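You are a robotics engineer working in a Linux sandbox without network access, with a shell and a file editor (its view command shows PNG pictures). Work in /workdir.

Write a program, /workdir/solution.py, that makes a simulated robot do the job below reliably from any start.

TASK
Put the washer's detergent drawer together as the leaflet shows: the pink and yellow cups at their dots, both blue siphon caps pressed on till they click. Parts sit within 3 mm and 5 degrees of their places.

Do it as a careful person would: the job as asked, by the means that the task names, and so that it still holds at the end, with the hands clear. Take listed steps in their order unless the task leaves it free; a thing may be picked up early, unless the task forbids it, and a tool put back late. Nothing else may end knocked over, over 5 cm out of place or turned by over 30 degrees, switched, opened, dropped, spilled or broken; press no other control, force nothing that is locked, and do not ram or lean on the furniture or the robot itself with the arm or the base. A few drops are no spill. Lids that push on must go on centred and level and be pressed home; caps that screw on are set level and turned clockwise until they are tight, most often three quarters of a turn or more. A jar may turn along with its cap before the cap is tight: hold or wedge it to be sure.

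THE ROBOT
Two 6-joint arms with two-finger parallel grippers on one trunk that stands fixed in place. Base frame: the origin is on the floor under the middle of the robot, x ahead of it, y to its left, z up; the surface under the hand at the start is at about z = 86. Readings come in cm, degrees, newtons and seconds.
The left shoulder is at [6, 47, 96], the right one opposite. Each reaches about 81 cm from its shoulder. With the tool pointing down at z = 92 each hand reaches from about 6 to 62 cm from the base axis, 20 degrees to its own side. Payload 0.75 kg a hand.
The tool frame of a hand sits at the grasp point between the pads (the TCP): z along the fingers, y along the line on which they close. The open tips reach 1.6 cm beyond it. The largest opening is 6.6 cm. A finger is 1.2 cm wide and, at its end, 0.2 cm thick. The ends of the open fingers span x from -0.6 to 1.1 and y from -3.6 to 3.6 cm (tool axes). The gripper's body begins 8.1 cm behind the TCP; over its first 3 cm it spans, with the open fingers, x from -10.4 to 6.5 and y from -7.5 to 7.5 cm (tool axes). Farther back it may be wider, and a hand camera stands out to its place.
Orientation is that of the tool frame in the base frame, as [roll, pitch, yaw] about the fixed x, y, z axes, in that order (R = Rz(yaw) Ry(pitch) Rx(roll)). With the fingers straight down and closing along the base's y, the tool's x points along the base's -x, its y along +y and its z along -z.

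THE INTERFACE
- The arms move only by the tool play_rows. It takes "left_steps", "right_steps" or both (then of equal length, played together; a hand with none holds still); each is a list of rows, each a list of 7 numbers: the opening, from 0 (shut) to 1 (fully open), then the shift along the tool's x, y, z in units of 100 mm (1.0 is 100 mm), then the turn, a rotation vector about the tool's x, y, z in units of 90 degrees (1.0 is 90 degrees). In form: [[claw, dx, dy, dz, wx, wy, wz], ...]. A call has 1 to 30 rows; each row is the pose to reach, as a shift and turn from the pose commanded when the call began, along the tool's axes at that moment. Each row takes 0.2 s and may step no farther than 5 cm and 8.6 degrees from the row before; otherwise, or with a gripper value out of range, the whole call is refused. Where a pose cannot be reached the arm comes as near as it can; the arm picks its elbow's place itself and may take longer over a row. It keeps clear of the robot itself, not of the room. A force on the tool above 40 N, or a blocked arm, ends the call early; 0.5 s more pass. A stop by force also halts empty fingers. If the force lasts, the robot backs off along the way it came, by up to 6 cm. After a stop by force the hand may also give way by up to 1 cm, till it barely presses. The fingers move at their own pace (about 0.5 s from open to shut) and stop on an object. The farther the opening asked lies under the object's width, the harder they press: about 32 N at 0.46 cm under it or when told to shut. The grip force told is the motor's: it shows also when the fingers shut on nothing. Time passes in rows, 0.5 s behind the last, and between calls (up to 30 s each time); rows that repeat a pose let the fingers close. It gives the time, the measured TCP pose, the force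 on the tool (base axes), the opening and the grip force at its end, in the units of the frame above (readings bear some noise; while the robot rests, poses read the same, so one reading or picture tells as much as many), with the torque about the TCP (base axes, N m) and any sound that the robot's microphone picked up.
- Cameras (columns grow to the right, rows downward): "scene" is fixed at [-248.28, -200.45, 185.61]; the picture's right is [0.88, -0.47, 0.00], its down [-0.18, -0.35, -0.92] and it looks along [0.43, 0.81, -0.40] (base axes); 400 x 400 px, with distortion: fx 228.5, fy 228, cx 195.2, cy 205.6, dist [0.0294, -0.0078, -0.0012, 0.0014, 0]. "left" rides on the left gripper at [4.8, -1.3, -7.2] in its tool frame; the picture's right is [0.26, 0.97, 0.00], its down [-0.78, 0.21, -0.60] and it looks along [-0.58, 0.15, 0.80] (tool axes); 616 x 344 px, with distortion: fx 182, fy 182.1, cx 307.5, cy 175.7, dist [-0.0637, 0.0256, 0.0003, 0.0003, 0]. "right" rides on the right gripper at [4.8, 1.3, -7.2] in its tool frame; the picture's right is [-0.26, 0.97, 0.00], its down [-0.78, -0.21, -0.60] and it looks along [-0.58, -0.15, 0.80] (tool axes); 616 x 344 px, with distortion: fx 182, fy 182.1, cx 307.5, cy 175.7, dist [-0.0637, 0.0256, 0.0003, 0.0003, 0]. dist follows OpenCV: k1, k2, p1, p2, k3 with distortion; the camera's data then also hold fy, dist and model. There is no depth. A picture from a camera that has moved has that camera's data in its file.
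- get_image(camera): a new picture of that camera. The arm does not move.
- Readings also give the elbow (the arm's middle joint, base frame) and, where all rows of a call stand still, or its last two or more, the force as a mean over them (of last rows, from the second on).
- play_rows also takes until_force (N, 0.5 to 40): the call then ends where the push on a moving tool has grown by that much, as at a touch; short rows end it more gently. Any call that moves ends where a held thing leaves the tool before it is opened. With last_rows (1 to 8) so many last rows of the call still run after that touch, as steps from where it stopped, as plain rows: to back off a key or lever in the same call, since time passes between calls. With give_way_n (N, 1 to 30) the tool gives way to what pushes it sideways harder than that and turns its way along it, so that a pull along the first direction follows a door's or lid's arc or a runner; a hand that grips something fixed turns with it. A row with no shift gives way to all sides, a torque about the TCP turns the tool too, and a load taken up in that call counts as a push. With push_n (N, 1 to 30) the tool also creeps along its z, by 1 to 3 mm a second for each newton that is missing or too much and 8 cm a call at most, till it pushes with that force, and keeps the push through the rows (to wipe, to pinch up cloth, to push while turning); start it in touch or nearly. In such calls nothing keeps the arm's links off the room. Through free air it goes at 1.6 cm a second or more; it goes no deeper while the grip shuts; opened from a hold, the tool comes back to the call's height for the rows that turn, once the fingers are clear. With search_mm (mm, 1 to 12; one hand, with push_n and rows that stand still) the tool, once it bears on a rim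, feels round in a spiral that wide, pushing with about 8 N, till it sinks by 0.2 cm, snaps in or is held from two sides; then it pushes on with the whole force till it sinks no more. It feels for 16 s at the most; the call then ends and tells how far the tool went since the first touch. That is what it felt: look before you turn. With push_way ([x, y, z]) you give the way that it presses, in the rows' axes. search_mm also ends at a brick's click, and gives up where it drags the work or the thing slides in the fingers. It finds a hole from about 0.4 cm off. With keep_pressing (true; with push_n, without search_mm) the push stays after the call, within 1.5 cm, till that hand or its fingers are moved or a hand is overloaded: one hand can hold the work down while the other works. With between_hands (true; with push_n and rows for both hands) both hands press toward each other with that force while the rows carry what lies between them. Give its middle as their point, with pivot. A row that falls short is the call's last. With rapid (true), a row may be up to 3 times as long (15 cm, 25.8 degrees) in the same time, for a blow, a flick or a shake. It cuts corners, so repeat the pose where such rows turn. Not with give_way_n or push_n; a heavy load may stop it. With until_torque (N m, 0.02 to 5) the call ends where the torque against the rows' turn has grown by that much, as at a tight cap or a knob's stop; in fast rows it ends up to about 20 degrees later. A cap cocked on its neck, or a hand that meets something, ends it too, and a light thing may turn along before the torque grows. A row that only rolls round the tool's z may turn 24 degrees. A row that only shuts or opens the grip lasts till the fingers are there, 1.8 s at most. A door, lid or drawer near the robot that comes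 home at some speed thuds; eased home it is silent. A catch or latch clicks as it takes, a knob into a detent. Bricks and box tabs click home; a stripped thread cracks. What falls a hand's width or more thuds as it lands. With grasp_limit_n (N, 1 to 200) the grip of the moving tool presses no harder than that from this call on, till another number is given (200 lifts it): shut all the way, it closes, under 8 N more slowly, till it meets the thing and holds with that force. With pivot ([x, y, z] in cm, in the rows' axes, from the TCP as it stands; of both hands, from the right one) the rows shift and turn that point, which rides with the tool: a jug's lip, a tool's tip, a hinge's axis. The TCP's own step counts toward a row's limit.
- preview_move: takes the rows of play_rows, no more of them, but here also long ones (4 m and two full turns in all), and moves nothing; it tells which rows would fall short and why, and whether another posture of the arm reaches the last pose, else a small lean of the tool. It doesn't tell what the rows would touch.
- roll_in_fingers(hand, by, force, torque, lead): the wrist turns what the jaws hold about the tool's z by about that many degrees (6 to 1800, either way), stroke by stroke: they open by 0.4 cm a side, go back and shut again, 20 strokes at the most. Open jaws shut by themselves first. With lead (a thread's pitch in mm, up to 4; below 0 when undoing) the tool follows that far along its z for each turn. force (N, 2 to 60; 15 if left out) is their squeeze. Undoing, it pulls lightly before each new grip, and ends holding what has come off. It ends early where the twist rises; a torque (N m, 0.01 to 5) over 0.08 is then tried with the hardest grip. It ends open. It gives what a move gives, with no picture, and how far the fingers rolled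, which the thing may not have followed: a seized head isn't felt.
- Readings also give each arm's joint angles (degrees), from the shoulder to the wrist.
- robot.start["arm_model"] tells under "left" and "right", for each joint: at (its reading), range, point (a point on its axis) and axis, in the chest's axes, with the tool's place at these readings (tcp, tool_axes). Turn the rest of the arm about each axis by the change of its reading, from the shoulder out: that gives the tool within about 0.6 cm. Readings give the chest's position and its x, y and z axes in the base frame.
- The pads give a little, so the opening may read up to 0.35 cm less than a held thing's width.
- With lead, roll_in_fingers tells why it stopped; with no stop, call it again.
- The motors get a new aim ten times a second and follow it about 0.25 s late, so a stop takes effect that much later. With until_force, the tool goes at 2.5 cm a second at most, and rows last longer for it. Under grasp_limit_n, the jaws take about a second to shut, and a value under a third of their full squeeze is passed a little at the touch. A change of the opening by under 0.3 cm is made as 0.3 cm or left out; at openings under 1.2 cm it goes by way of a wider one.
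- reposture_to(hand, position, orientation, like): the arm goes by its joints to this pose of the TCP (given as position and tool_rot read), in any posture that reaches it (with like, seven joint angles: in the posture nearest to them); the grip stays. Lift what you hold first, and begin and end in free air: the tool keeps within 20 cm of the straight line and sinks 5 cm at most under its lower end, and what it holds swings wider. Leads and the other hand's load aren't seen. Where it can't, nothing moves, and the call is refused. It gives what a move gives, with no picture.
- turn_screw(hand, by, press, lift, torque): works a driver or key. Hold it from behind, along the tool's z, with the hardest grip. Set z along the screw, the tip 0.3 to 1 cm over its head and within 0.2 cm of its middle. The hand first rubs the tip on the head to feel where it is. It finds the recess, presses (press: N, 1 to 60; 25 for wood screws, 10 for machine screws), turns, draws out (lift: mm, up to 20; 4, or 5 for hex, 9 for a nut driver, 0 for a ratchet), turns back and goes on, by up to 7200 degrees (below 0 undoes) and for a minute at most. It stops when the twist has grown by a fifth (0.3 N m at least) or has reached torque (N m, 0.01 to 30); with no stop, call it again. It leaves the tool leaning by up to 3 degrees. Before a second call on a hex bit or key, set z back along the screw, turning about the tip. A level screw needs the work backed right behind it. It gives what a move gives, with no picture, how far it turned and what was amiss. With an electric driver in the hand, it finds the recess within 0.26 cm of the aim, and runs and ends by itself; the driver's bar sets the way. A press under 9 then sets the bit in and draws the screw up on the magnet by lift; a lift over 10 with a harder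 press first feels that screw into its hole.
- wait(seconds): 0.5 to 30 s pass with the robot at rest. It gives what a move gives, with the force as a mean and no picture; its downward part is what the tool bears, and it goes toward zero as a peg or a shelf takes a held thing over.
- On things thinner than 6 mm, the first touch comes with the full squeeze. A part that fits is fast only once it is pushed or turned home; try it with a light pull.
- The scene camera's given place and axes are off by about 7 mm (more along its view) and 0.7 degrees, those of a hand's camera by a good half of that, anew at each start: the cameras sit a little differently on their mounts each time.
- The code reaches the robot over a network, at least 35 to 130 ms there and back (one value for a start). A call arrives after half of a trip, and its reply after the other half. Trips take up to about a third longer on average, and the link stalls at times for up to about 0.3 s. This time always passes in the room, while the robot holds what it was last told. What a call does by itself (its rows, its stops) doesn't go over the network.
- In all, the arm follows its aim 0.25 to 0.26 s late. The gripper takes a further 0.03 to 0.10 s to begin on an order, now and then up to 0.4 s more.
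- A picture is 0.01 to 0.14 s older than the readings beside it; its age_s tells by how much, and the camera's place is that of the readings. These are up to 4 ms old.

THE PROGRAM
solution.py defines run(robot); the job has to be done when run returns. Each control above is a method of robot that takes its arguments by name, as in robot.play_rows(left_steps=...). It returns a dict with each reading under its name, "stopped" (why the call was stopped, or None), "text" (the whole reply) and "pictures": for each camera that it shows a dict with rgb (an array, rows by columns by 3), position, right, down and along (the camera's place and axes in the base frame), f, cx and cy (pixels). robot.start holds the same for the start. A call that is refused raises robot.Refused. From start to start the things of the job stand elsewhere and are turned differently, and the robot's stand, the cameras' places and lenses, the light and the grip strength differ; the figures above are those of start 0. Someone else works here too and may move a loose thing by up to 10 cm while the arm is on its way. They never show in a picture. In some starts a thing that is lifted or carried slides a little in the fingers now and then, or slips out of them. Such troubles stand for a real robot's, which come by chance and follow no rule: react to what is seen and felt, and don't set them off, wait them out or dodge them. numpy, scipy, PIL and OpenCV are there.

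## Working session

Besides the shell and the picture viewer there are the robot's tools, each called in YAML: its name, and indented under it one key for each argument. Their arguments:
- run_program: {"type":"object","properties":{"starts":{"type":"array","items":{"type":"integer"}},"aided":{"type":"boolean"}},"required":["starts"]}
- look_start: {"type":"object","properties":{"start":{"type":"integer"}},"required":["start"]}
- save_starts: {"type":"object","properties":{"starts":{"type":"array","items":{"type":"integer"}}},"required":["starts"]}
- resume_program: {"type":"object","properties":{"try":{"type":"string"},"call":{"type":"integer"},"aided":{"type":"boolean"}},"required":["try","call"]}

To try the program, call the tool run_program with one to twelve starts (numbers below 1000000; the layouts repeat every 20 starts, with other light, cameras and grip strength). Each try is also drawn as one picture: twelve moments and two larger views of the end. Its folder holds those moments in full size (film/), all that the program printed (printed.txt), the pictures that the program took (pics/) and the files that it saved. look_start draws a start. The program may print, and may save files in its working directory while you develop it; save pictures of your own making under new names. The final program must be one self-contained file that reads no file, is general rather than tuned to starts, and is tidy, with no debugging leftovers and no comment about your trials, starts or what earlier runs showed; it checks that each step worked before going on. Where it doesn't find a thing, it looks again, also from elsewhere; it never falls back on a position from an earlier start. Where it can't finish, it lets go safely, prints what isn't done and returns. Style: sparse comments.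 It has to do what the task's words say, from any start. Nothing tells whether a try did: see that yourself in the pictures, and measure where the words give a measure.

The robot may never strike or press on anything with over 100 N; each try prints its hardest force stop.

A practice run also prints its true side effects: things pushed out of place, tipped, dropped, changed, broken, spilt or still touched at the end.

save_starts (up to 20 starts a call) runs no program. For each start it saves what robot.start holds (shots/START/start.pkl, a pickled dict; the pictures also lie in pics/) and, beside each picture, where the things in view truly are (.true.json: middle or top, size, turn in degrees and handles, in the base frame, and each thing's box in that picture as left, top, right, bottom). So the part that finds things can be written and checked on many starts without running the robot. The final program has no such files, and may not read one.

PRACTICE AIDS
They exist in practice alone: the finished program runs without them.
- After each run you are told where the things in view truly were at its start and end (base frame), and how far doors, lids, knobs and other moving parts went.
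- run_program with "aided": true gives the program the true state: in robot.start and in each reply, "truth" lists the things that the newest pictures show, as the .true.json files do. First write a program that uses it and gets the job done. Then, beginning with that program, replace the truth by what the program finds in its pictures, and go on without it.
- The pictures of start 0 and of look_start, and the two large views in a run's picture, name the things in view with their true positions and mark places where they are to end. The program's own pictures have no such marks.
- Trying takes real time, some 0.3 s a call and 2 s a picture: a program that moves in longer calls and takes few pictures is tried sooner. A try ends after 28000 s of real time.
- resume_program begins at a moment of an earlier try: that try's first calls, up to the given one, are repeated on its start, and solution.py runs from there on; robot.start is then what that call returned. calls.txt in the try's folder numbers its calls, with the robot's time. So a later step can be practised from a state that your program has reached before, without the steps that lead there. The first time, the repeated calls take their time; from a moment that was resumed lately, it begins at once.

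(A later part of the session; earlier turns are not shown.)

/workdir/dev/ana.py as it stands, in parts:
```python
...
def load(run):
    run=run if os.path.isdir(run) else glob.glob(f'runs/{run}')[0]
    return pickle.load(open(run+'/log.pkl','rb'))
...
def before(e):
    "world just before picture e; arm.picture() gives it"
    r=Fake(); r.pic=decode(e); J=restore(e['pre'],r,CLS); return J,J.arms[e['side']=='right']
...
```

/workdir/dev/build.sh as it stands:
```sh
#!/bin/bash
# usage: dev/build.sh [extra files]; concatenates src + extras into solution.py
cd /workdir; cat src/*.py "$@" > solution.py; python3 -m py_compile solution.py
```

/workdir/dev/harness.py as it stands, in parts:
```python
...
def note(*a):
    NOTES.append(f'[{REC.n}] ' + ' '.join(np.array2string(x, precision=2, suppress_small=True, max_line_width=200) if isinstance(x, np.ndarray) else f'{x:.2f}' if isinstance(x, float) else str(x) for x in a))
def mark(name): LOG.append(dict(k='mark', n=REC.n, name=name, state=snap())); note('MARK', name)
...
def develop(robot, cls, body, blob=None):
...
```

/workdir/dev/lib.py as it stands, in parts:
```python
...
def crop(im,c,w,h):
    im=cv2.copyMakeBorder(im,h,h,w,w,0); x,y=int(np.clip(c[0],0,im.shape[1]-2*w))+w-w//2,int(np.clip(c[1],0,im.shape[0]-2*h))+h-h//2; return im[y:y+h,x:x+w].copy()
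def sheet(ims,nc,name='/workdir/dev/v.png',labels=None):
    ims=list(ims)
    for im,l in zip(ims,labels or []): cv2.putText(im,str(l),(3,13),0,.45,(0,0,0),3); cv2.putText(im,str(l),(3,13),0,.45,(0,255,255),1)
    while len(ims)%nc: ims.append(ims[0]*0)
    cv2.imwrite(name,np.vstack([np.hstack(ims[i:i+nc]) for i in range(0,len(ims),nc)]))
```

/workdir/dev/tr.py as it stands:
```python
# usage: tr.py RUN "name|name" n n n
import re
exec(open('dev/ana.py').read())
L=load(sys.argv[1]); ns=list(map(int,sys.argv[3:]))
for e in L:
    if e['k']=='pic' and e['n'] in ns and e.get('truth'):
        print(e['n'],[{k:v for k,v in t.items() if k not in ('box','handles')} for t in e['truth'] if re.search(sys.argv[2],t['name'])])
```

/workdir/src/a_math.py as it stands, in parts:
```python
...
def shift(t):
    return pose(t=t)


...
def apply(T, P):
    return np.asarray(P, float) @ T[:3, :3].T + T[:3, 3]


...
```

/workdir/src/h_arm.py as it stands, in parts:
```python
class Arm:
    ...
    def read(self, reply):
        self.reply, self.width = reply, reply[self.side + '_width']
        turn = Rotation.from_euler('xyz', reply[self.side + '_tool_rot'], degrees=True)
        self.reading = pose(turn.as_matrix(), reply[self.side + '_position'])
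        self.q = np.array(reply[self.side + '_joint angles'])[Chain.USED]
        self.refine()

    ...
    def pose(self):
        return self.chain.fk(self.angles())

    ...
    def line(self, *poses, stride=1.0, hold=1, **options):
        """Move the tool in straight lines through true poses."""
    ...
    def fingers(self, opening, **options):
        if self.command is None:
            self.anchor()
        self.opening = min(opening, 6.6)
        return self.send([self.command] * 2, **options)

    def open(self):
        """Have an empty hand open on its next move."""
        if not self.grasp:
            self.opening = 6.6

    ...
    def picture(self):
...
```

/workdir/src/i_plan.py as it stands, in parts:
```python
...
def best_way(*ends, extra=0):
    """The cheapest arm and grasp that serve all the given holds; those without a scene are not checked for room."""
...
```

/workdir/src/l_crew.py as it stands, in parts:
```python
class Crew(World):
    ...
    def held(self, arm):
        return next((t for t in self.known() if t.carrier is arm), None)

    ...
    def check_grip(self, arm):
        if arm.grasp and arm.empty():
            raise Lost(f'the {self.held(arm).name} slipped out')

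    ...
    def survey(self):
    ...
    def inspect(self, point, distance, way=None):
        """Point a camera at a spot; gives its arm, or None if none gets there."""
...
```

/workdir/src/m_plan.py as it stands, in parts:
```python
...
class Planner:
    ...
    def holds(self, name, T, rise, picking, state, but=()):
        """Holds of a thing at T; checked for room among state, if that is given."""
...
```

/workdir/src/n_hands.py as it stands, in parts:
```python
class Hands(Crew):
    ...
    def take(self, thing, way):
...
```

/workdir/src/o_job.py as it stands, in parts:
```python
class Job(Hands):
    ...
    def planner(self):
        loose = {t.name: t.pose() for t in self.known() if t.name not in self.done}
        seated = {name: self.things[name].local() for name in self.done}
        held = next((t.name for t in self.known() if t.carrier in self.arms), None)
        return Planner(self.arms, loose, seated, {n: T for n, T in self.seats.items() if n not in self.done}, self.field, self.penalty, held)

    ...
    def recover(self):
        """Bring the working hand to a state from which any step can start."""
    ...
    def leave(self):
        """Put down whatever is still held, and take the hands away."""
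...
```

```bash
cd /workdir; cat src/m_plan.py; sed -n 1,112p src/i_plan.py; cat src/e_hand.py; grep -n "^PAD\|^NARROW\|RELEASE =" src/*.py
```

```text
def blindness(kind):
    """By grasp, what it costs that the camera sees the part only from above, or no longer sees its seat."""
    tilt = np.array([grasp.tilt for grasp in kind.grasps])
    return np.where(np.abs(tilt) > 45, np.inf, np.maximum(0, -tilt / 13) ** 2 * ENTRIES[kind].rails + np.maximum(0, (tilt - 28) / 10) ** 2)


class Planner:
    """Chooses the next pick and place: a part to its seat, or else a move that makes that easier."""
    EASY, HARD, DETOUR = 6.5, 20, 10

    def __init__(self, arms, loose, seated, seats, field, penalty, held=None):
        """loose holds poses on the bench by name; seated and the open seats are in the shell's frame."""
        self.arms, self.loose, self.seated, self.seats, self.field = arms, loose, seated, seats, field
        self.penalty, self.held, self.memo = penalty, held, {}

    def scene(self, state, *but):
        poses = dict(state)
        if 'shell' not in but:
            poses.update({n: state['shell'] @ T for n, T in self.seated.items()})
        return Scene([(KINDS[n], T) for n, T in poses.items() if n not in but and T is not self.loose.get(self.held)], self.field[1])

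    def holds(self, name, T, rise, picking, state, but=()):
        """Holds of a thing at T; checked for room among state, if that is given."""
        if name == self.held and T is self.loose[name]:
            return Held(self.arms, KINDS[name])
        key = name, T.tobytes(), picking, but
        if state is self.loose and key in self.memo:
            return self.memo[key]
        scene = state and self.scene(state, name, *but)
        if state and name == 'shell':
            scene = scene.plus(*[(KINDS[n], T @ seat) for n, seat in self.seated.items()])
        found = Holds(self.arms, KINDS[name], T, rise, picking, scene)
        if self.held and name == 'shell':
            found.bound[[bool(arm.grasp) for arm in self.arms]] = np.inf
        if state is self.loose:
            self.memo[key] = found
        return found

    def seating(self, name, state, check, mover=None):
        """The way from a part's place to its seat. Unless check is set, room is only checked where mover does not matter."""
        T, seat = state[name], state['shell'] @ self.seats[name]
        if check:
            ends = self.holds(name, T, 3, True, state), self.holds(name, seat, 6, False, state)
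        else:
            ends = (self.holds(name, T, 3, True, None if mover == name else self.loose, (mover,)),
                    self.holds(name, seat, 6, False, None if mover == 'shell' else self.loose, (mover,)))
        return best_way(*ends, extra=self.penalty[name] + blindness(KINDS[name]))

    def handling(self, name):
        """What it costs, in a state, to pick a part up so that it can be stood somewhere."""
        standing = [self.holds(name, T, 3, False, None).bound for T in self.spots(name, KINDS[name].drops, 40)]
        extra = self.penalty[name] + (np.min(standing, 0) if standing else 0)
        return lambda state, check: best_way(self.holds(name, state[name], 3, True, state if check else None), extra=extra).cost

    def later(self, name, state):
        others = [n for n in self.seats if n != name and n in state and tipped(state[n]) < 30]
        return sum(min(self.DETOUR, self.seating(n, state, False, 'shell').cost) for n in others)

    def spots(self, name, rests, count, near=()):
        """Free poses on the bench, anywhere or near given ones; for the shell, those to which it can slide."""
        kind, here, scene = KINDS[name], self.loose[name], self.scene(self.loose, name)
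        x0, x1, y0, y1 = self.field
        sliding = kind is SHELL
        close = min(1.0, scene.gaps(apply(here, kind.skin)).min() - 0.1) if sliding else 0
        for _ in range(25 * count * bool(rests)):
            T = shift([RNG.uniform(x0, x1), RNG.uniform(y0, y1), 0]) @ spin(RNG.uniform(0, 360)) @ rests[RNG.integers(len(rests))]
            if near:
                T = near[RNG.integers(len(near))]
                T = shift(T[:3, 3] + RNG.normal(0, 2, 3) * [1, 1, 0]) @ spin(RNG.normal(0, 12)) @ pose(T[:3, :3])
            P = apply(T, kind.skin)
            if P[:, 0].min() < x0 + (3.5 if kind is CAP else -1.2 if kind.radius > 7 else 1) or P[:, 0].max() > x1 or sliding and angle(T[:3, 0], here[:3, 0]) > 140:
                continue
            if scene.gaps(P).min() > (1.5 if sliding else 2.5) and (not sliding or all(
                    scene.gaps(apply(between(here, T, f), kind.skin)).min() > close for f in np.linspace(0.05, 0.95, 14))):
                yield T
                count -= 1
                if not count:
                    return

    def gliding(self, T):
        """By arm and grasp: infinity unless the joints can follow the shell's slide to T without a jump."""
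        tools = sweep(self.loose['shell'], T)[:, None] @ np.array([grasp.tool for grasp in SHELL.grasps])
        paths = [(arm.chain, arm.chain.solve(tools)) for arm in self.arms]
        return np.array([np.where((np.abs(np.diff(q, axis=0)) < 50).all((0, 2)), chain.strain(q).max(0) / 4, np.inf) for chain, q in paths])

    def glides(self, T, way):
        scene, chain = self.scene(self.loose, 'shell'), way.arm.chain
        return all(min(scene.room(chain, q, 1)) > 0.3 for q in chain.solve(sweep(self.loose['shell'], T) @ way.grasp.tool)[1:])

    def detour(self, mover, rests, after, fee):
        """The best spot for mover, by the cost of taking it there and of what comes after: (total, mover, way, spot)."""
        here, kind = self.loose[mover], KINDS[mover]
        pick = self.holds(mover, here, 3, True, self.loose)

        def total(T, check):
            extra = self.penalty[mover] * (mover != self.held) + (self.gliding(T) if kind is SHELL else 0)
            way = best_way(pick, self.holds(mover, T, 3, False, self.loose if check else None), extra=extra)
            if way.cost == np.inf or check and kind is SHELL and not self.glides(T, way):
                return np.inf,
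            far = np.linalg.norm((T - here)[:3, 3]) / 40
            return fee + 0.6 * way.cost + far + after({**self.loose, mover: kind.settled(T)}, check), mover, way, T

        best = np.inf,
        for attempt in range(4 * (best_way(pick).cost < np.inf)):
            spots = self.spots(mover, rests, 60, best[3:]) if best[0] < np.inf else self.spots(mover, rests, 300)
            for bound, T in sorted(((total(T, False)[0], T) for T in spots), key=first)[:60]:
                if bound < best[0] - 0.3:
                    best = min(best, total(T, True), key=first)
            if attempt and best[0] < np.inf:
                break
        return best

    def aside(self, name):
        return self.best([self.detour(name, KINDS[name].rests[::-1], lambda state, check: 0, 0)], name)

    def choose(self, name, blind=False):
        """The thing to move next, the way, and its spot on the bench (None for the seat). A blind cap is only laid down anew."""
        kind, loose = KINDS[name], self.loose
        if self.held not in (None, name):
            return self.aside(self.held)
        way = Way(np.inf) if blind else self.seating(name, loose, True)
        options = [(way.cost, name, way, None)]
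        if way.cost > self.EASY and not blind:
            options.append(self.detour(name, kind.drops, lambda state, check: self.seating(name, state, check, name).cost, 5))
            options.append(self.detour('shell', SHELL.drops, lambda state, check: self.seating(name, state, check, 'shell').cost +
                                       self.later(name, state), 3 - self.later(name, loose)))
        if min(options, key=first)[0] > self.HARD:
            handling = self.handling(name)
            now = np.inf if blind or self.held else handling(loose, True)
            near = [n for n in loose if n in ('shell', *self.seats) and np.linalg.norm((loose[n] - loose[name])[:3, 3]) < 25]
            for other in [name] if self.held else near:
                lying = tipped(loose[other]) > 30
                option = self.detour(other, KINDS[other].rests[1:] if lying else KINDS[other].drops, handling, 3 * (other != name))
                if option[0] < now - 1:
                    options.append((option[0] + self.HARD - 8, *option[1:]))
        if min(options, key=first)[0] == np.inf:
            options += [self.detour(mover, KINDS[mover].drops, lambda state, check: RNG.uniform(0, 2) + np.linalg.norm(
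                (state[name] - state['shell'])[:3, 3]) / 4, 0) for mover in (name, 'shell')]
        return self.best(options, name)

    @staticmethod
    def best(options, name):
        best = min(options, key=first)
        if best[0] == np.inf:
            raise Trouble(f'no way to handle the {name}')
        return best[1:]


@lru_cache(None)
def hand_points(opening):
    """Points on the fingers and the gripper's body in the tool frame, and the room each needs."""
    fingers = [[x, side * (opening / 2 + y), 1.6 - t] for t in (0, 0.5, 1, 1.5, 2, 2.7, 3.4, 4.2, 5, 6, 7, 8, 9) for side in (-1, 1)
               for x in (-0.07 - 0.35 * t, 0.39, 0.84 + 0.21 * t + 0.8 * (t > 5.5)) for y in (0, min(0.26 + 0.41 * t, 2.8))]
    body = [[x, y, z] for x0, x1, half, z0, z1 in ((-2.6, 2.4, 7.6, -10.1, -7.6), (-10.8, -3, 3, -13.7, -9.7), (3, 6.6, 2, -9.2, -7.1))
            for x in np.linspace(x0, x1, int((x1 - x0) / 1.5) + 2) for y in np.linspace(-half, half, int(half / 0.75) + 2) for z in (z0, z1)]
    return np.array(fingers + body), np.r_[[0.05] * len(fingers), [0.6] * len(body)]


class Scene:
    """Obstacles: (kind, pose) pairs, the bench, and the clutter behind the line x = back."""

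    def __init__(self, items, back):
        self.items, self.back = items, back
        self.solids = [(inv(T), apply(T, kind.middle), kind.radius, kind.bulk) for kind, T in items]

    def plus(self, *items):
        return Scene(self.items + list(items), self.back)

    def gaps(self, P, cap=3.0):
        x, z = P[:, 0] - self.back, P[:, 2] - BENCH
        gap = np.minimum(cap, np.minimum(np.maximum(11 - x, z - 20), np.maximum(2 - x, z - 4.5)))
        for to_local, middle, radius, boxes in self.solids:
            near = np.linalg.norm(P - middle, axis=1) < radius + cap
            if near.any():
                gap[near] = np.minimum(gap[near], gap_to(apply(to_local, P[near]), boxes))
        return gap

    def room(self, chain, q, opening, load=None):
        """Clearance of the fingers and their load, and of the rest of the arm, beyond what they need."""
        elbow, wrist, T = chain.joints(q)
        points, need = hand_points(round(opening, 1))
        if load is not None:
            points, need = np.vstack([points, load]), np.r_[need, np.zeros(len(load))]
        P = apply(T, points)
        gap = np.minimum(self.gaps(P), P[:, 2] - BENCH - 0.1) - need
        links = np.vstack([wrist + np.linspace(0, 8, 4)[:, None] * T[:3, 2], np.linspace(wrist, elbow, 14)])
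        return gap[need < 0.5].min(), min(gap[need > 0.5].min(), self.gaps(links, 7.0).min() - 4.0)


def raised(chain, T, rise):
    """Joint angles for a pose lifted by rise, drawn in toward the shoulder as far as that takes."""
    inward = unit((chain.shoulder - T[:3, 3]) * [1, 1, 0])
    for back in np.arange(0, 30, 1.5):
        q = chain.ik(shift(rise * Z + back * inward) @ T)
        if q is not None and q[2] - chain.crook > 16 and q[4] < chain.limits[4, 1] - 2:
            return q
    return None


def route(arm, goal, scene, load):
    """The shortest of some paths in joint angles that keeps clear of the scene."""
    chain, start = arm.chain, arm.angles()
    ends = [chain.fk(q) for q in (start, goal)]
    near = [min(scene.room(chain, q, arm.span(), load)) - 0.25 for q in (start, goal)]

    def samples(path):
        return np.vstack([np.linspace(a, b, int(np.abs((b - a) / [2, 2, 2, 4, 4, 8]).max()) + 2) for a, b in zip([start, *path], path)])

    def shortfall(path):
        worst = 0
        for q in samples(path):
            at = chain.fk(q)[:3, 3]
            need = min(2.0, *[gap + 0.2 * np.linalg.norm(at - T[:3, 3]) for gap, T in zip(near, ends)])
            worst = max(worst, need - min(scene.room(chain, q, arm.span(), load)))
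            if worst > best[0]:
                break
        return worst

    def roundabout():
        for _ in range(400):
            vias = [raised(chain, shift(RNG.normal(0, RNG.choice([2, 6, 12]), 3) * [1, 1, 0]) @ T, RNG.uniform(0, 16)) for T in ends]
            if best[0] > 0.6 and all(q is not None for q in vias):
                yield [*vias, goal]

    paths, low = [[goal]], min(T[2, 3] for T in ends)
    for height in low + np.array([2.5, 5, 8, 12, 17, 23, 29]):
        a, b = [raised(chain, T, max(0, height - T[2, 3])) for T in ends]
        if a is not None and b is not None:
            between_ends = (a + b) / 2
            paths += [[a, goal], [b, goal], [a, b, goal]] + [[a, between_ends + [0, -lean, lean, 0, 0, 0], b, goal] for lean in (10, 25)]
    paths.sort(key=lambda path: np.abs(np.diff([start, *path], axis=0) / [2, 2, 2, 4, 4, 8]).max(1).sum())
    best = 3, None
    for path in chain_of(paths, roundabout()):
        worst = shortfall(path)
        if worst < best[0] - 0.05:
            best = worst, path
        if worst <= 0:
            break
    if best[0] > 1.5:
        raise Trouble('no free way for the arm')
    return best[1]


def aimed(yaw, tilt, point):
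    return pose(rot(Z, yaw) @ rot(Y, 180 - tilt), point)


def vantages(arm, point, distance, scene, way, load):
    """Postures, easiest first, from which the camera sees a point clear of the fingers; if given, looking along way."""
    ray = unit([-0.22, 0, 1])
    T = np.array([aimed(yaw, tilt, point) for yaw in range(0, 360, 15) for tilt in range(-30, 46, 15)]) @ shift(-arm.lens[:3, 3] - distance * ray)
    wanted, leeway = (unit([0.3, 0, -1]), 25) if way is None else (unit(way), 12)
    q = arm.chain.solve(T)
    cost = arm.chain.strain(q) + (np.degrees(np.arccos(np.clip(T[:, :3, :3] @ ray @ wanted, -1, 1))) / leeway) ** 2
    return ((cost[k], q[k]) for k in np.argsort(cost) if cost[k] < np.inf and min(scene.room(arm.chain, q[k], 6.6, load)) > 2)


@lru_cache(64)


PAD = np.array([0.35, 0, 0.95])
RELEASE, NARROW = 0.6, 0.9


class Fingers:
    """The two fingers at an opening, in the tool frame: their outline, and hulls round what they hide."""
    colour = 'dark'

    def __init__(self, width):
        P, along, out, self.hulls = [], [], [], []
        for side in (-1, 1):
            def at(*points):
                return (np.array(points) + [0, width / 2, 0]) * [1, side, 1]
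            near, heel, tip, far, root = at([0.84, 0.26, 1.6], [1.81, 2.14, -3], [0.84, 0, 1.6], [-0.07, 0.01, 1.6], [-2.03, 0.53, -4])
            for a, b, n, t0, t1, way in ((near, heel, 30, 0.04, 0.6, [1, side, 0.5]), (tip, far, 8, 0.2, 0.8, [0, -side, 1]),
                                         (far, root, 30, 0.04, 0.75, [-1, -side, 0])):
                P.append(a + np.linspace(t0, t1, n)[:, None] * (b - a))
                along.append(np.tile(unit(b - a), (n, 1)))
                out.append(np.tile(way, (n, 1)))
            self.hulls.append(np.vstack([near, tip, far, at([-2.9, 0.7, -6.5], [2.1, 2.7, -4.4], [2.1, 0.4, -4.2], [-2.9, 2.7, -6.5])]))
            self.hulls.append(at(*[[x, y, z] for y in (0.45, 2.8) for x, z in ((2.2, -4.1), (2.8, -4.7), (2.9, -5.5), (1.5, -7.5), (-3, -7))]))
        self.edges = np.vstack(P), np.vstack(along), np.vstack(out)

    def outline(self, eye):
        n = len(self.edges[0])
        return *self.edges, np.full(n, OUTLINE), np.arange(n)
src/e_hand.py:3:PAD = np.array([0.35, 0, 0.95])
```

```bash
cd /workdir; sed -n 112,170p src/i_plan.py; cat dev/res.py; cat > dev/x5.py <<'E'
class Dropper(Job):
    """Lets plates (or others) slip at their first lift."""
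    def lift(self, arm, rise):
        thing = self.held(arm)
        super().lift(arm, rise)
        if thing and thing.name in self.todrop:
            self.todrop.remove(thing.name)
            extra = np.random.default_rng(int(abs(arm.q[0]) * 1000)).uniform(-0.5, 2)
            arm.line(shift(extra * Z) @ arm.pose())
            arm.fingers(arm.width + 0.5)
            arm.fingers(0)
            note('DROPPED', thing.name, extra)
            self.check_grip(arm)

    def drops(self):
        self.todrop = ['gate', 'strainer', 'panel', 'pink']
        self.survey()
        for name in list(self.todrop):
            try:
                thing = self.things[name]
                way = best_way(self.planner().holds(name, thing.pose(), 3, True, self.planner().loose))
                self.take(thing, way)
                self.lift(way.arm, 3)
            except Trouble as t:
                note('TROUBLE', t)
                self.recover()
            for distance, way in ((22, None), (18, [0.3, 0.5, -1])):
                arm = self.inspect(apply(thing.last if thing.last is not None else thing.pose(), thing.kind.middle), distance, way)
                if arm: self.view = arm.picture()
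            mark('dropped ' + name)
        self.leave()

def run(robot):
    develop(robot, Dropper, Dropper.drops)
E
dev/build.sh dev/harness.py dev/x5.py
```

```text
@lru_cache(64)
def variants(kind, options, rolls):
    """For each grasp in every turn and roll: the level tool pose, the rolled one, and what the roll costs."""
    level = np.array([[turn @ g.tool for turn in kind.turns for _ in rolls] for g in options])
    tools = np.array([[turn @ (g.rolled(roll) if roll else g.tool) for turn in kind.turns for roll in rolls] for g in options])
    return level, tools, np.tile(np.abs(rolls) / 4, len(kind.turns))


class Holds:
    """The ways in which arms can hold a part at a pose and lift it by rise; cost is by arm, grasp and variant."""

    def __init__(self, arms, kind, T, rise, picking, scene=None, options=None):
        self.grasps = options or kind.grasps
        level, tools, extra = variants(kind, tuple(self.grasps), kind.rolls if picking else (0,))
        self.arms, self.tools, self.slack = arms, T @ tools, NARROW if picking else RELEASE
        self.scene = scene.plus((kind, T)) if scene and picking else scene
        self.low, self.high = [np.array([arm.chain.solve(shift(h * Z) @ self.tools) for arm in arms]) for h in (0, rise)]
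        slope, lean = np.abs((T @ level)[..., 2, 1]), np.degrees(np.arccos(np.clip(-self.tools[..., 2, 2], -1, 1)))
        self.cost = np.array([arm.chain.strain(a) + arm.chain.strain(b) for arm, a, b in zip(arms, self.low, self.high)]) / 2
        self.cost += np.where((slope < 0.25) & (lean < np.where(self.tools[..., 2, 0] > 0, 50, 61)), (lean / 35) ** 2 + 60 * slope ** 2 + extra, np.inf)
        self.bound, self.checked = self.cost.min(2), {}

    def check(self, a, g):
        """Raise the bound for an arm and grasp to the cost of its best variant that keeps clear; gives that tool pose."""
        if (a, g) not in self.checked:
            best, chain, opening = (np.inf, None), self.arms[a].chain, self.grasps[g].width + self.slack
            for v in np.argsort(self.cost[a, g]):
                if self.cost[a, g, v] >= best[0]:
                    break
                fingers, body = self.scene.room(chain, self.low[a, g, v], opening)
                cost = self.cost[a, g, v] + 2 * max(0, 1.2 - body) + 2 * max(0, 0.3 - fingers)
                if min(fingers, body) > 0 and cost < best[0] and min(self.scene.room(chain, self.high[a, g, v], opening)) > 0:
                    best = cost, self.tools[g, v]
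            self.bound[a, g], self.checked[a, g] = best
        return self.checked[a, g]


class Held:
    """The one hold of a part that is in a hand already."""

    def __init__(self, arms, kind):
        self.arms, self.grasps, self.scene, self.checked = arms, kind.grasps, None, {}
        self.bound = np.array([[0 if arm.grasp is grasp else np.inf for grasp in self.grasps] for arm in arms])


Way = namedtuple('Way', 'cost arm grasp tools', defaults=[None] * 3)


def best_way(*ends, extra=0):
    """The cheapest arm and grasp that serve all the given holds; those without a scene are not checked for room."""
    while True:
        total = sum(end.bound for end in ends) + extra
        a, g = np.unravel_index(total.argmin(), total.shape)
        if total[a, g] == np.inf:
            return Way(np.inf)
        unchecked = [end for end in ends if end.scene and (a, g) not in end.checked]
        if not unchecked:
            return Way(total[a, g], ends[0].arms[a], ends[0].grasps[g], [end.checked.get((a, g)) for end in ends])
        unchecked[0].check(a, g)
# usage: res.py RUN N [only]  -> solution.py that resumes at the last 'next' mark at or before call N
import pickle,sys,base64,zlib,subprocess,numpy as np
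exec(open('dev/ana.py').read())
L=load(sys.argv[1]); m=[e for e in L if e['k']=='mark' and e['name'].startswith('next') and e['n']<=int(sys.argv[2])][-1]
blob=base64.b64encode(zlib.compress(m['state'])).decode()
only=sys.argv[3:] 
open('dev/x4.py','w').write(f'''
def body(J):
    all(J.install(J.things[n]) for n in {only or list(SEATS)!r} if n not in J.done)
    if not {only!r}: J.leave()
    print(J.done, J.troubles, J.doubts)
def run(robot):
    develop(robot, Job, body, ({blob!r}, {m['n']}))
''')
subprocess.run(['dev/build.sh','dev/harness.py','dev/x4.py']); print('resume at',m['n'],m['name'])
```

run_program:
  starts: [41,43,44,46,47,50]
  aided: true

```text
start 41: the program ran to its end; ended at 166 s after 88 calls; force stops 0; side effects: none; picture: runs/021_start41/film.png
truly, at the start (base frame, cm): detergent drawer shell middle [42.5, 22.5, 88.6], turned -95.0 degrees; softener cup middle [40.3, 40.2, 87.7], turned -72.0 degrees; bleach cup middle [28.8, 28.1, 87.7], turned -85.0 degrees; liquid gate middle [32.0, 2.3, 89.4], turned -91.0 degrees; strainer plate middle [31.9, -2.3, 89.4], turned -91.0 degrees; cup cover middle [45.2, 0.8, 87.2], turned -95.0 degrees; front panel middle [38.3, -3.4, 89.5], turned 0.0 degrees; siphon cap middle [26.4, 14.9, 86.9], turned -122.0 degrees; siphon cap middle [24.1, 7.1, 86.9], turned -16.0 degrees; drying block middle [32.0, 0.0, 86.8], turned -91.0 degrees; detergent drawer leaflet middle [39.1, -34.0, 99.3], turned -91.0 degrees; battery tester middle [57.0, 9.0, 87.9], turned -90.0 degrees; bath thermometer middle [55.0, 40.6, 86.8], turned -90.0 degrees; brush head middle [68.8, 30.0, 107.5], turned to -0.0 degrees (shut 0.0, open 360.0); denture middle [58.8, 22.2, 86.7], turned -75.0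 degrees; wet hairbrush middle [56.0, -20.1, 87.6], turned -84.0 degrees
truly, at the end (base frame, cm): detergent drawer shell middle [42.5, 22.5, 88.6], turned -95.0 degrees; softener cup middle [39.6, 39.8, 87.7], turned -66.0 degrees; bleach cup middle [28.8, 28.1, 87.7], turned -85.0 degrees; strainer plate middle [31.9, -2.6, 89.4], turned -91.0 degrees; front panel middle [38.3, -3.4, 89.5], turned 0.0 degrees; siphon cap middle [26.4, 14.9, 86.9], turned -122.0 degrees; siphon cap middle [24.1, 7.1, 86.9], turned -16.0 degrees; detergent drawer leaflet middle [39.1, -34.0, 99.3], turned -91.0 degrees; thermometer button middle [55.0, 36.2, 87.9], slid to -0.0 (shut 0.0, open 0.4); bath thermometer middle [55.0, 40.6, 86.8], turned -90.0 degrees; water jug middle [58.6, 55.2, 94.0], turned -150.0 degrees
truly, parts that move: brush head turns from 0 (shut) to 360 (open) degrees: -0 at the start, -0 to -0 on the way, -0 at the end; thermometer button slides from 0 (shut) to 4 (open) mm: -0 at the start, -0 to -0 on the way, -0 at the end; top middle right bench drawer slides from 0 (shut) to 368 (open) mm: 0 at the start, 0 to 0 on the way, 0 at the end; toothbrush button slides from 0 (shut) to 4 (open) mm: -0 at the start, -0 to -0 on the way, -0 at the end; top right bench drawer slides from 0 (shut) to 368 (open) mm: 0 at the start, 0 to 0 on the way, 0 at the end; top middle left bench drawer slides from 0 (shut) to 368 (open) mm: 0 at the start, 0 to 0 on the way, 0 at the end

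start 43: the program ran to its end; ended at 159 s after 91 calls; force stops 0; side effects: none; picture: runs/021_start43/film.png
truly, at the start (base frame, cm): detergent drawer shell middle [43.2, 16.2, 88.6], turned -101.0 degrees; softener cup middle [27.5, 30.0, 87.7], turned 29.0 degrees; bleach cup middle [28.9, 19.0, 87.7], turned 61.0 degrees; liquid gate middle [31.5, -12.1, 89.4], turned -104.0 degrees; strainer plate middle [30.4, -16.6, 89.4], turned -104.0 degrees; cup cover middle [44.4, -12.0, 87.2], turned -91.0 degrees; front panel middle [37.9, -5.1, 89.5], turned 1.0 degrees; siphon cap middle [27.3, 4.0, 86.9], turned -110.0 degrees; siphon cap middle [28.7, -4.8, 86.9], turned 147.0 degrees; drying block middle [30.9, -14.4, 86.8], turned -104.0 degrees; bath thermometer middle [55.0, 30.6, 86.8], turned -90.0 degrees; battery tester middle [57.0, -1.0, 87.9], turned -90.0 degrees; denture middle [58.8, 12.2, 86.7], turned -75.0 degrees; brush head middle [68.8, 20.0, 107.5], turned to -0.0 degrees (shut 0.0, open 360.0); detergent drawer leaflet middle [39.4, -43.3, 99.3], turned -91.0 degrees; top middle right bench drawer middle [44.0, 8.4, 71.1], slid to 0.0 (shut 0.0, open 36.8)
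truly, at the end (base frame, cm): detergent drawer shell middle [43.2, 16.2, 88.6], turned -101.0 degrees; softener cup middle [27.4, 30.0, 87.7], turned 29.0 degrees; bleach cup middle [28.9, 19.0, 87.7], turned 61.0 degrees; liquid gate middle [31.6, -12.1, 89.4], turned -104.0 degrees; strainer plate middle [30.4, -16.6, 89.4], turned -104.0 degrees; cup cover middle [44.6, -12.2, 87.2], turned -92.0 degrees; front panel middle [41.6, -3.9, 87.9], turned -25.0 degrees; siphon cap middle [27.3, 4.0, 86.9], turned -110.0 degrees; siphon cap middle [28.7, -4.8, 86.9], turned 147.0 degrees; detergent drawer leaflet middle [39.4, -43.3, 99.3], turned -91.0 degrees; drying block middle [30.8, -14.6, 86.8], turned -104.0 degrees; water jug middle [58.6, 45.2, 94.0], turned -150.0 degrees; bath thermometer middle [55.0, 30.6, 86.8], turned -90.0 degrees
truly, parts that move: brush head turns from 0 (shut) to 360 (open) degrees: -0 at the start, -0 to -0 on the way, -0 at the end; top middle right bench drawer slides from 0 (shut) to 368 (open) mm: 0 at the start, 0 to 0 on the way, 0 at the end; thermometer button slides from 0 (shut) to 4 (open) mm: -0 at the start, -0 to -0 on the way, -0 at the end; top right bench drawer slides from 0 (shut) to 368 (open) mm: 0 at the start, 0 to 0 on the way, 0 at the end; top middle left bench drawer slides from 0 (shut) to 368 (open) mm: 0 at the start, 0 to 0 on the way, 0 at the end

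start 44: the program ran to its end; ended at 171 s after 89 calls; force stops 0; side effects: none; picture: runs/021_start44/film.png
truly, at the start (base frame, cm): detergent drawer shell middle [53.8, 10.1, 88.6], turned -97.0 degrees; softener cup middle [38.2, 27.3, 87.7], turned -115.0 degrees; bleach cup middle [40.6, 15.7, 87.7], turned -108.0 degrees; liquid gate middle [45.0, -10.2, 89.4], turned -94.0 degrees; strainer plate middle [44.7, -14.8, 89.4], turned -94.0 degrees; front panel middle [43.7, -4.9, 89.5], turned -88.0 degrees; siphon cap middle [40.0, 8.5, 86.9], turned -72.0 degrees; siphon cap middle [39.9, 0.5, 87.8], turned -109.0 degrees; detergent drawer leaflet middle [48.9, -41.7, 99.3], turned -91.0 degrees; drying block middle [44.9, -12.5, 86.8], turned -94.0 degrees; bath thermometer middle [65.0, 30.6, 86.8], turned -90.0 degrees; denture middle [68.8, 12.2, 86.7], turned -75.0 degrees; top middle right bench drawer middle [54.0, 8.4, 71.1], slid to 0.0 (shut 0.0, open 36.8)
truly, at the end (base frame, cm): detergent drawer shell middle [53.8, 10.1, 88.6], turned -97.0 degrees; softener cup middle [44.2, 24.6, 87.7], turned -115.0 degrees; bleach cup middle [40.6, 15.7, 87.7], turned -108.0 degrees; strainer plate middle [44.8, -14.7, 89.4], turned -94.0 degrees; cup cover middle [58.9, -13.4, 87.2], turned -175.0 degrees; front panel middle [41.4, -2.7, 89.5], turned -89.0 degrees; detergent drawer leaflet middle [48.9, -41.7, 99.3], turned -91.0 degrees; drying block middle [44.9, -12.7, 86.8], turned -94.0 degrees
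truly, parts that move: top middle right bench drawer slides from 0 (shut) to 368 (open) mm: 0 at the start, 0 to 0 on the way, 0 at the end; top right bench drawer slides from 0 (shut) to 368 (open) mm: 0 at the start, 0 to 0 on the way, 0 at the end; thermometer button slides from 0 (shut) to 4 (open) mm: -0 at the start, -0 to -0 on the way, -0 at the end; top middle left bench drawer slides from 0 (shut) to 368 (open) mm: 0 at the start, 0 to 0 on the way, 0 at the end; brush head turns from 0 (shut) to 360 (open) degrees: -0 at the start, -0 to -0 on the way, -0 at the end; toothbrush button slides from 0 (shut) to 4 (open) mm: -0 at the start, -0 to -0 on the way, -0 at the end

start 46: the program ran to its end; ended at 141 s after 87 calls; force stops 0; side effects: none; picture: runs/021_start46/film.png
truly, at the start (base frame, cm): detergent drawer shell middle [47.1, 7.8, 88.6], turned -86.0 degrees; softener cup middle [45.7, 24.7, 87.7], turned -101.0 degrees; bleach cup middle [35.8, 6.5, 87.7], turned 9.0 degrees; liquid gate middle [34.0, -18.1, 89.4], turned -79.0 degrees; strainer plate middle [34.9, -22.6, 89.4], turned -79.0 degrees; cup cover middle [51.0, -14.7, 87.2], turned -89.0 degrees; front panel middle [42.9, -15.9, 89.5], turned -11.0 degrees; siphon cap middle [37.6, -6.6, 86.9], turned 92.0 degrees; siphon cap middle [31.9, -3.9, 86.9], turned 62.0 degrees; drying block middle [34.5, -20.3, 86.8], turned -79.0 degrees; bath thermometer middle [60.0, 25.6, 86.8], turned -90.0 degrees; denture middle [63.8, 7.2, 86.7], turned -75.0 degrees; top middle right bench drawer middle [49.0, 3.4, 71.1], slid to 0.0 (shut 0.0, open 36.8); battery tester middle [62.0, -6.0, 87.9], turned -90.0 degrees; detergent drawer leaflet middle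 [42.7, -49.0, 99.3], turned -90.0 degrees
truly, at the end (base frame, cm): detergent drawer shell middle [47.1, 7.8, 88.6], turned -86.0 degrees; softener cup middle [45.9, 24.5, 87.7], turned -98.0 degrees; strainer plate middle [35.0, -22.9, 89.5], turned -80.0 degrees; cup cover middle [51.0, -14.7, 87.2], turned -89.0 degrees; front panel middle [42.3, -17.7, 89.5], turned -8.0 degrees; detergent drawer leaflet middle [42.7, -49.0, 99.3], turned -90.0 degrees; drying block middle [34.5, -20.6, 86.8], turned -80.0 degrees
truly, parts that move: top middle right bench drawer slides from 0 (shut) to 368 (open) mm: 0 at the start, 0 to 0 on the way, 0 at the end; top right bench drawer slides from 0 (shut) to 368 (open) mm: 0 at the start, 0 to 0 on the way, 0 at the end; brush head turns from 0 (shut) to 360 (open) degrees: -0 at the start, -0 to -0 on the way, -0 at the end; thermometer button slides from 0 (shut) to 4 (open) mm: -0 at the start, -0 to -0 on the way, -0 at the end; toothbrush button slides from 0 (shut) to 4 (open) mm: -0 at the start, -0 to -0 on the way, -0 at the end

start 47: the program ran to its end; ended at 139 s after 89 calls; force stops 0; side effects: none; picture: runs/021_start47/film.png
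truly, at the start (base frame, cm): detergent drawer shell middle [44.0, 8.2, 88.6], turned 90.0 degrees; softener cup middle [43.3, 24.2, 87.7], turned -81.0 degrees; bleach cup middle [30.9, 8.8, 87.7], turned -106.0 degrees; liquid gate middle [29.0, -9.9, 89.4], turned -91.0 degrees; strainer plate middle [28.9, -14.5, 89.4], turned -91.0 degrees; cup cover middle [45.7, -17.5, 87.2], turned -90.0 degrees; front panel middle [38.5, -13.8, 89.5], turned 9.0 degrees; siphon cap middle [33.3, -1.6, 86.9], turned -61.0 degrees; siphon cap middle [27.2, -1.4, 86.9], turned 44.0 degrees; drying block middle [28.9, -12.2, 86.8], turned -91.0 degrees; detergent drawer leaflet middle [37.9, -48.3, 99.3], turned -89.0 degrees; battery tester middle [57.0, -6.0, 87.9], turned -90.0 degrees; denture middle [58.8, 7.2, 86.7], turned -75.0 degrees; bath thermometer middle [55.0, 25.6, 86.8], turned -90.0 degrees; wet hairbrush middle [56.0, -35.1, 87.6], turned -84.0 degrees; dosing cup middle [64.0, -23.0, 88.0], turned -90.0 degrees
truly, at the end (base frame, cm): detergent drawer shell middle [44.0, 8.2, 88.6], turned 90.0 degrees; softener cup middle [43.5, 23.6, 87.7], turned -80.0 degrees; bleach cup middle [30.9, 8.8, 87.7], turned -106.0 degrees; liquid gate middle [29.2, -10.3, 89.4], turned -92.0 degrees; strainer plate middle [28.8, -14.3, 89.4], turned -92.0 degrees; cup cover middle [45.7, -17.5, 87.2], turned -90.0 degrees; front panel middle [37.7, -13.3, 89.5], turned 5.0 degrees; siphon cap middle [27.2, -1.4, 86.9], turned 44.0 degrees; detergent drawer leaflet middle [37.9, -48.3, 99.3], turned -89.0 degrees; drying block middle [28.9, -12.3, 86.8], turned -92.0 degrees; water jug middle [58.6, 40.2, 94.0], turned -150.0 degrees; bath thermometer middle [55.0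, 25.6, 86.8], turned -90.0 degrees; thermometer button middle [55.0, 21.2, 87.9], slid to -0.0 (shut 0.0, open 0.4)
truly, parts that move: brush head turns from 0 (shut) to 360 (open) degrees: -0 at the start, -0 to -0 on the way, -0 at the end; thermometer button slides from 0 (shut) to 4 (open) mm: -0 at the start, -0 to -0 on the way, -0 at the end; top middle right bench drawer slides from 0 (shut) to 368 (open) mm: 0 at the start, 0 to 0 on the way, 0 at the end; toothbrush button slides from 0 (shut) to 4 (open) mm: -0 at the start, -0 to -0 on the way, -0 at the end

start 50: the program ran to its end; ended at 150 s after 92 calls; force stops 0; side effects: none; picture: runs/021_start50/film.png
truly, at the start (base frame, cm): detergent drawer shell middle [43.7, 13.0, 88.6], turned -89.0 degrees; softener cup middle [32.7, 25.6, 87.7], turned -83.0 degrees; bleach cup middle [30.5, 14.9, 87.7], turned -61.0 degrees; liquid gate middle [30.4, -9.1, 89.4], turned -74.0 degrees; strainer plate middle [31.7, -13.5, 89.4], turned -74.0 degrees; cup cover middle [46.0, -11.0, 87.2], turned -87.0 degrees; front panel middle [38.2, -12.6, 89.5], turned -1.0 degrees; siphon cap middle [29.3, 2.2, 86.9], turned -30.0 degrees; siphon cap middle [32.3, -3.1, 86.9], turned -162.0 degrees; drying block middle [31.1, -11.3, 86.8], turned -74.0 degrees; bath thermometer middle [55.0, 30.6, 86.8], turned -90.0 degrees; denture middle [58.8, 12.2, 86.7], turned -75.0 degrees; battery tester middle [57.0, -1.0, 87.9], turned -90.0 degrees; brush head middle [68.8, 20.0, 107.5], turned to -0.0 degrees (shut 0.0, open 360.0); detergent drawer leaflet middle [36.8, -43.6, 99.3], turned -87.0 degrees; top middle right bench drawer middle [44.0, 8.4, 71.1], slid to 0.0 (shut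 0.0, open 36.8)
truly, at the end (base frame, cm): detergent drawer shell middle [43.7, 13.0, 88.6], turned -89.0 degrees; softener cup middle [32.7, 25.7, 87.7], turned -78.0 degrees; bleach cup middle [30.5, 14.9, 87.7], turned -61.0 degrees; liquid gate middle [30.2, -9.1, 89.4], turned -74.0 degrees; strainer plate middle [31.9, -14.0, 89.4], turned -74.0 degrees; siphon cap middle [29.3, 2.2, 86.9], turned -30.0 degrees; siphon cap middle [32.3, -3.1, 86.9], turned -162.0 degrees; detergent drawer leaflet middle [36.8, -43.6, 99.3], turned -87.0 degrees; drying block middle [31.1, -11.5, 86.8], turned -74.0 degrees; water jug middle [58.6, 45.2, 94.0], turned -150.0 degrees; wet hairbrush middle [56.0, -30.1, 87.6], turned -84.0 degrees
truly, parts that move: brush head turns from 0 (shut) to 360 (open) degrees: -0 at the start, -0 to -0 on the way, -0 at the end; top middle right bench drawer slides from 0 (shut) to 368 (open) mm: 0 at the start, 0 to 0 on the way, 0 at the end; top right bench drawer slides from 0 (shut) to 368 (open) mm: 0 at the start, 0 to 0 on the way, 0 at the end; thermometer button slides from 0 (shut) to 4 (open) mm: -0 at the start, -0 to -0 on the way, -0 at the end; toothbrush button slides from 0 (shut) to 4 (open) mm: -0 at the start, -0 to -0 on the way, -0 at the end
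```

```bash
cd /workdir; export OMP_NUM_THREADS=1; cat > dev/r2.py <<'E'
exec(open('dev/ana.py').read())
ims=[];lab=[]
for run in sorted(glob.glob('runs/'+sys.argv[1])):
    L=load(run)
    for k,e in enumerate(L):
        if e['k']=='mark' and e['name'].startswith('dropped') and e['name'].split()[1] in sys.argv[2:]:
            p=[x for x in L[:k] if x['k']=='pic'][-1]; J,A=before(p); v=A.picture()
            ims.append(crop(big(v,1.6),np.array([268,160])*1.6,260,220)); lab.append(run[-2:]+e['name'][7:]+' '+str(p['n']))
sheet(ims,6,labels=lab)
E
python dev/r2.py '021*' gate strainer panel; grep -h "DROPPED\|TROUBLE" runs/021*/notes.txt | tr '\n' ' ' | cut -c1-900
```

```text
[34] DROPPED gate 1.28 [34] TROUBLE the gate slipped out [52] DROPPED strainer 1.83 [52] TROUBLE the strainer slipped out [62] TROUBLE the panel is not where it was [81] DROPPED pink -0.21 [81] TROUBLE the pink slipped out [31] DROPPED gate 1.40 [31] TROUBLE the gate slipped out [47] DROPPED strainer 0.35 [47] TROUBLE the strainer slipped out [65] DROPPED panel 0.02 [65] TROUBLE the panel slipped out [84] DROPPED pink 0.24 [84] TROUBLE the pink slipped out [33] DROPPED gate -0.07 [33] TROUBLE the gate slipped out [52] DROPPED strainer 0.15 [52] TROUBLE the strainer slipped out [71] DROPPED panel 1.66 [71] TROUBLE the panel slipped out [83] TROUBLE the pink is not where it was [31] DROPPED gate 2.00 [31] TROUBLE the gate slipped out [47] DROPPED strainer 1.07 [47] TROUBLE the strainer slipped out [63] DROPPED panel 1.55 [63] TROUBLE the panel slipped out [80] DROPPED pink 1.02 [80] TROUBL
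```

View /workdir/dev/v.png

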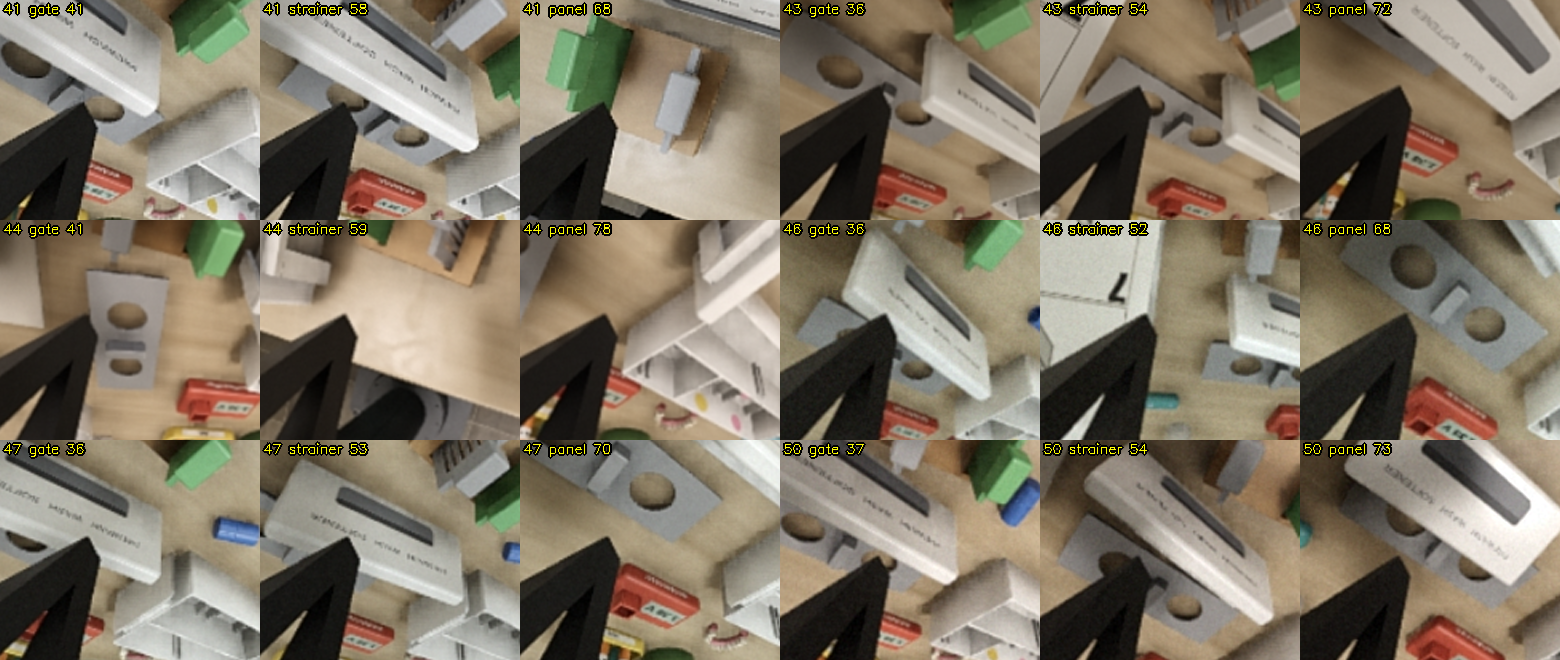

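```bash
cd /workdir; export OMP_NUM_THREADS=1; sed -i 's/np.array(\[268,160\])\*1.6,260,220/np.array([335,95])*1.6,300,240/; s/sheet(ims,6/sheet(ims,5/' dev/r2.py; python dev/r2.py '021*' gate panel; for s in 41 44 46; do python dev/tr.py 021_start$s "gate" 41 52 58 59 | cut -c1-200; done
```

```text
41 [{'name': 'liquid gate', 'centre': [32.2, 2.7, 89.4], 'size': [1.4, 5.3, 5.9], 'yaw': -91.0, 'tilt': 8, 'foot_top_z': [86.4, 92.5]}]
58 [{'name': 'liquid gate', 'centre': [32.2, 2.6, 89.4], 'size': [1.4, 5.3, 5.9], 'yaw': -91.0, 'tilt': 8, 'foot_top_z': [86.4, 92.5]}]
41 [{'name': 'liquid gate', 'centre': [44.9, -10.0, 89.4], 'size': [1.4, 5.3, 5.9], 'yaw': -94.0, 'tilt': 8, 'foot_top_z': [86.4, 92.5]}]
59 [{'name': 'liquid gate', 'centre': [44.9, -10.1, 89.4], 'size': [1.4, 5.3, 5.9], 'yaw': -94.0, 'tilt': 8, 'foot_top_z': [86.4, 92.5]}]
52 [{'name': 'liquid gate', 'centre': [34.2, -18.6, 89.4], 'size': [1.4, 5.3, 5.9], 'yaw': -80.0, 'tilt': 8, 'foot_top_z': [86.4, 92.5]}]
58 [{'name': 'liquid gate', 'centre': [34.2, -18.6, 89.4], 'size': [1.4, 5.3, 5.9], 'yaw': -80.0, 'tilt': 8, 'foot_top_z': [86.4, 92.5]}]
```

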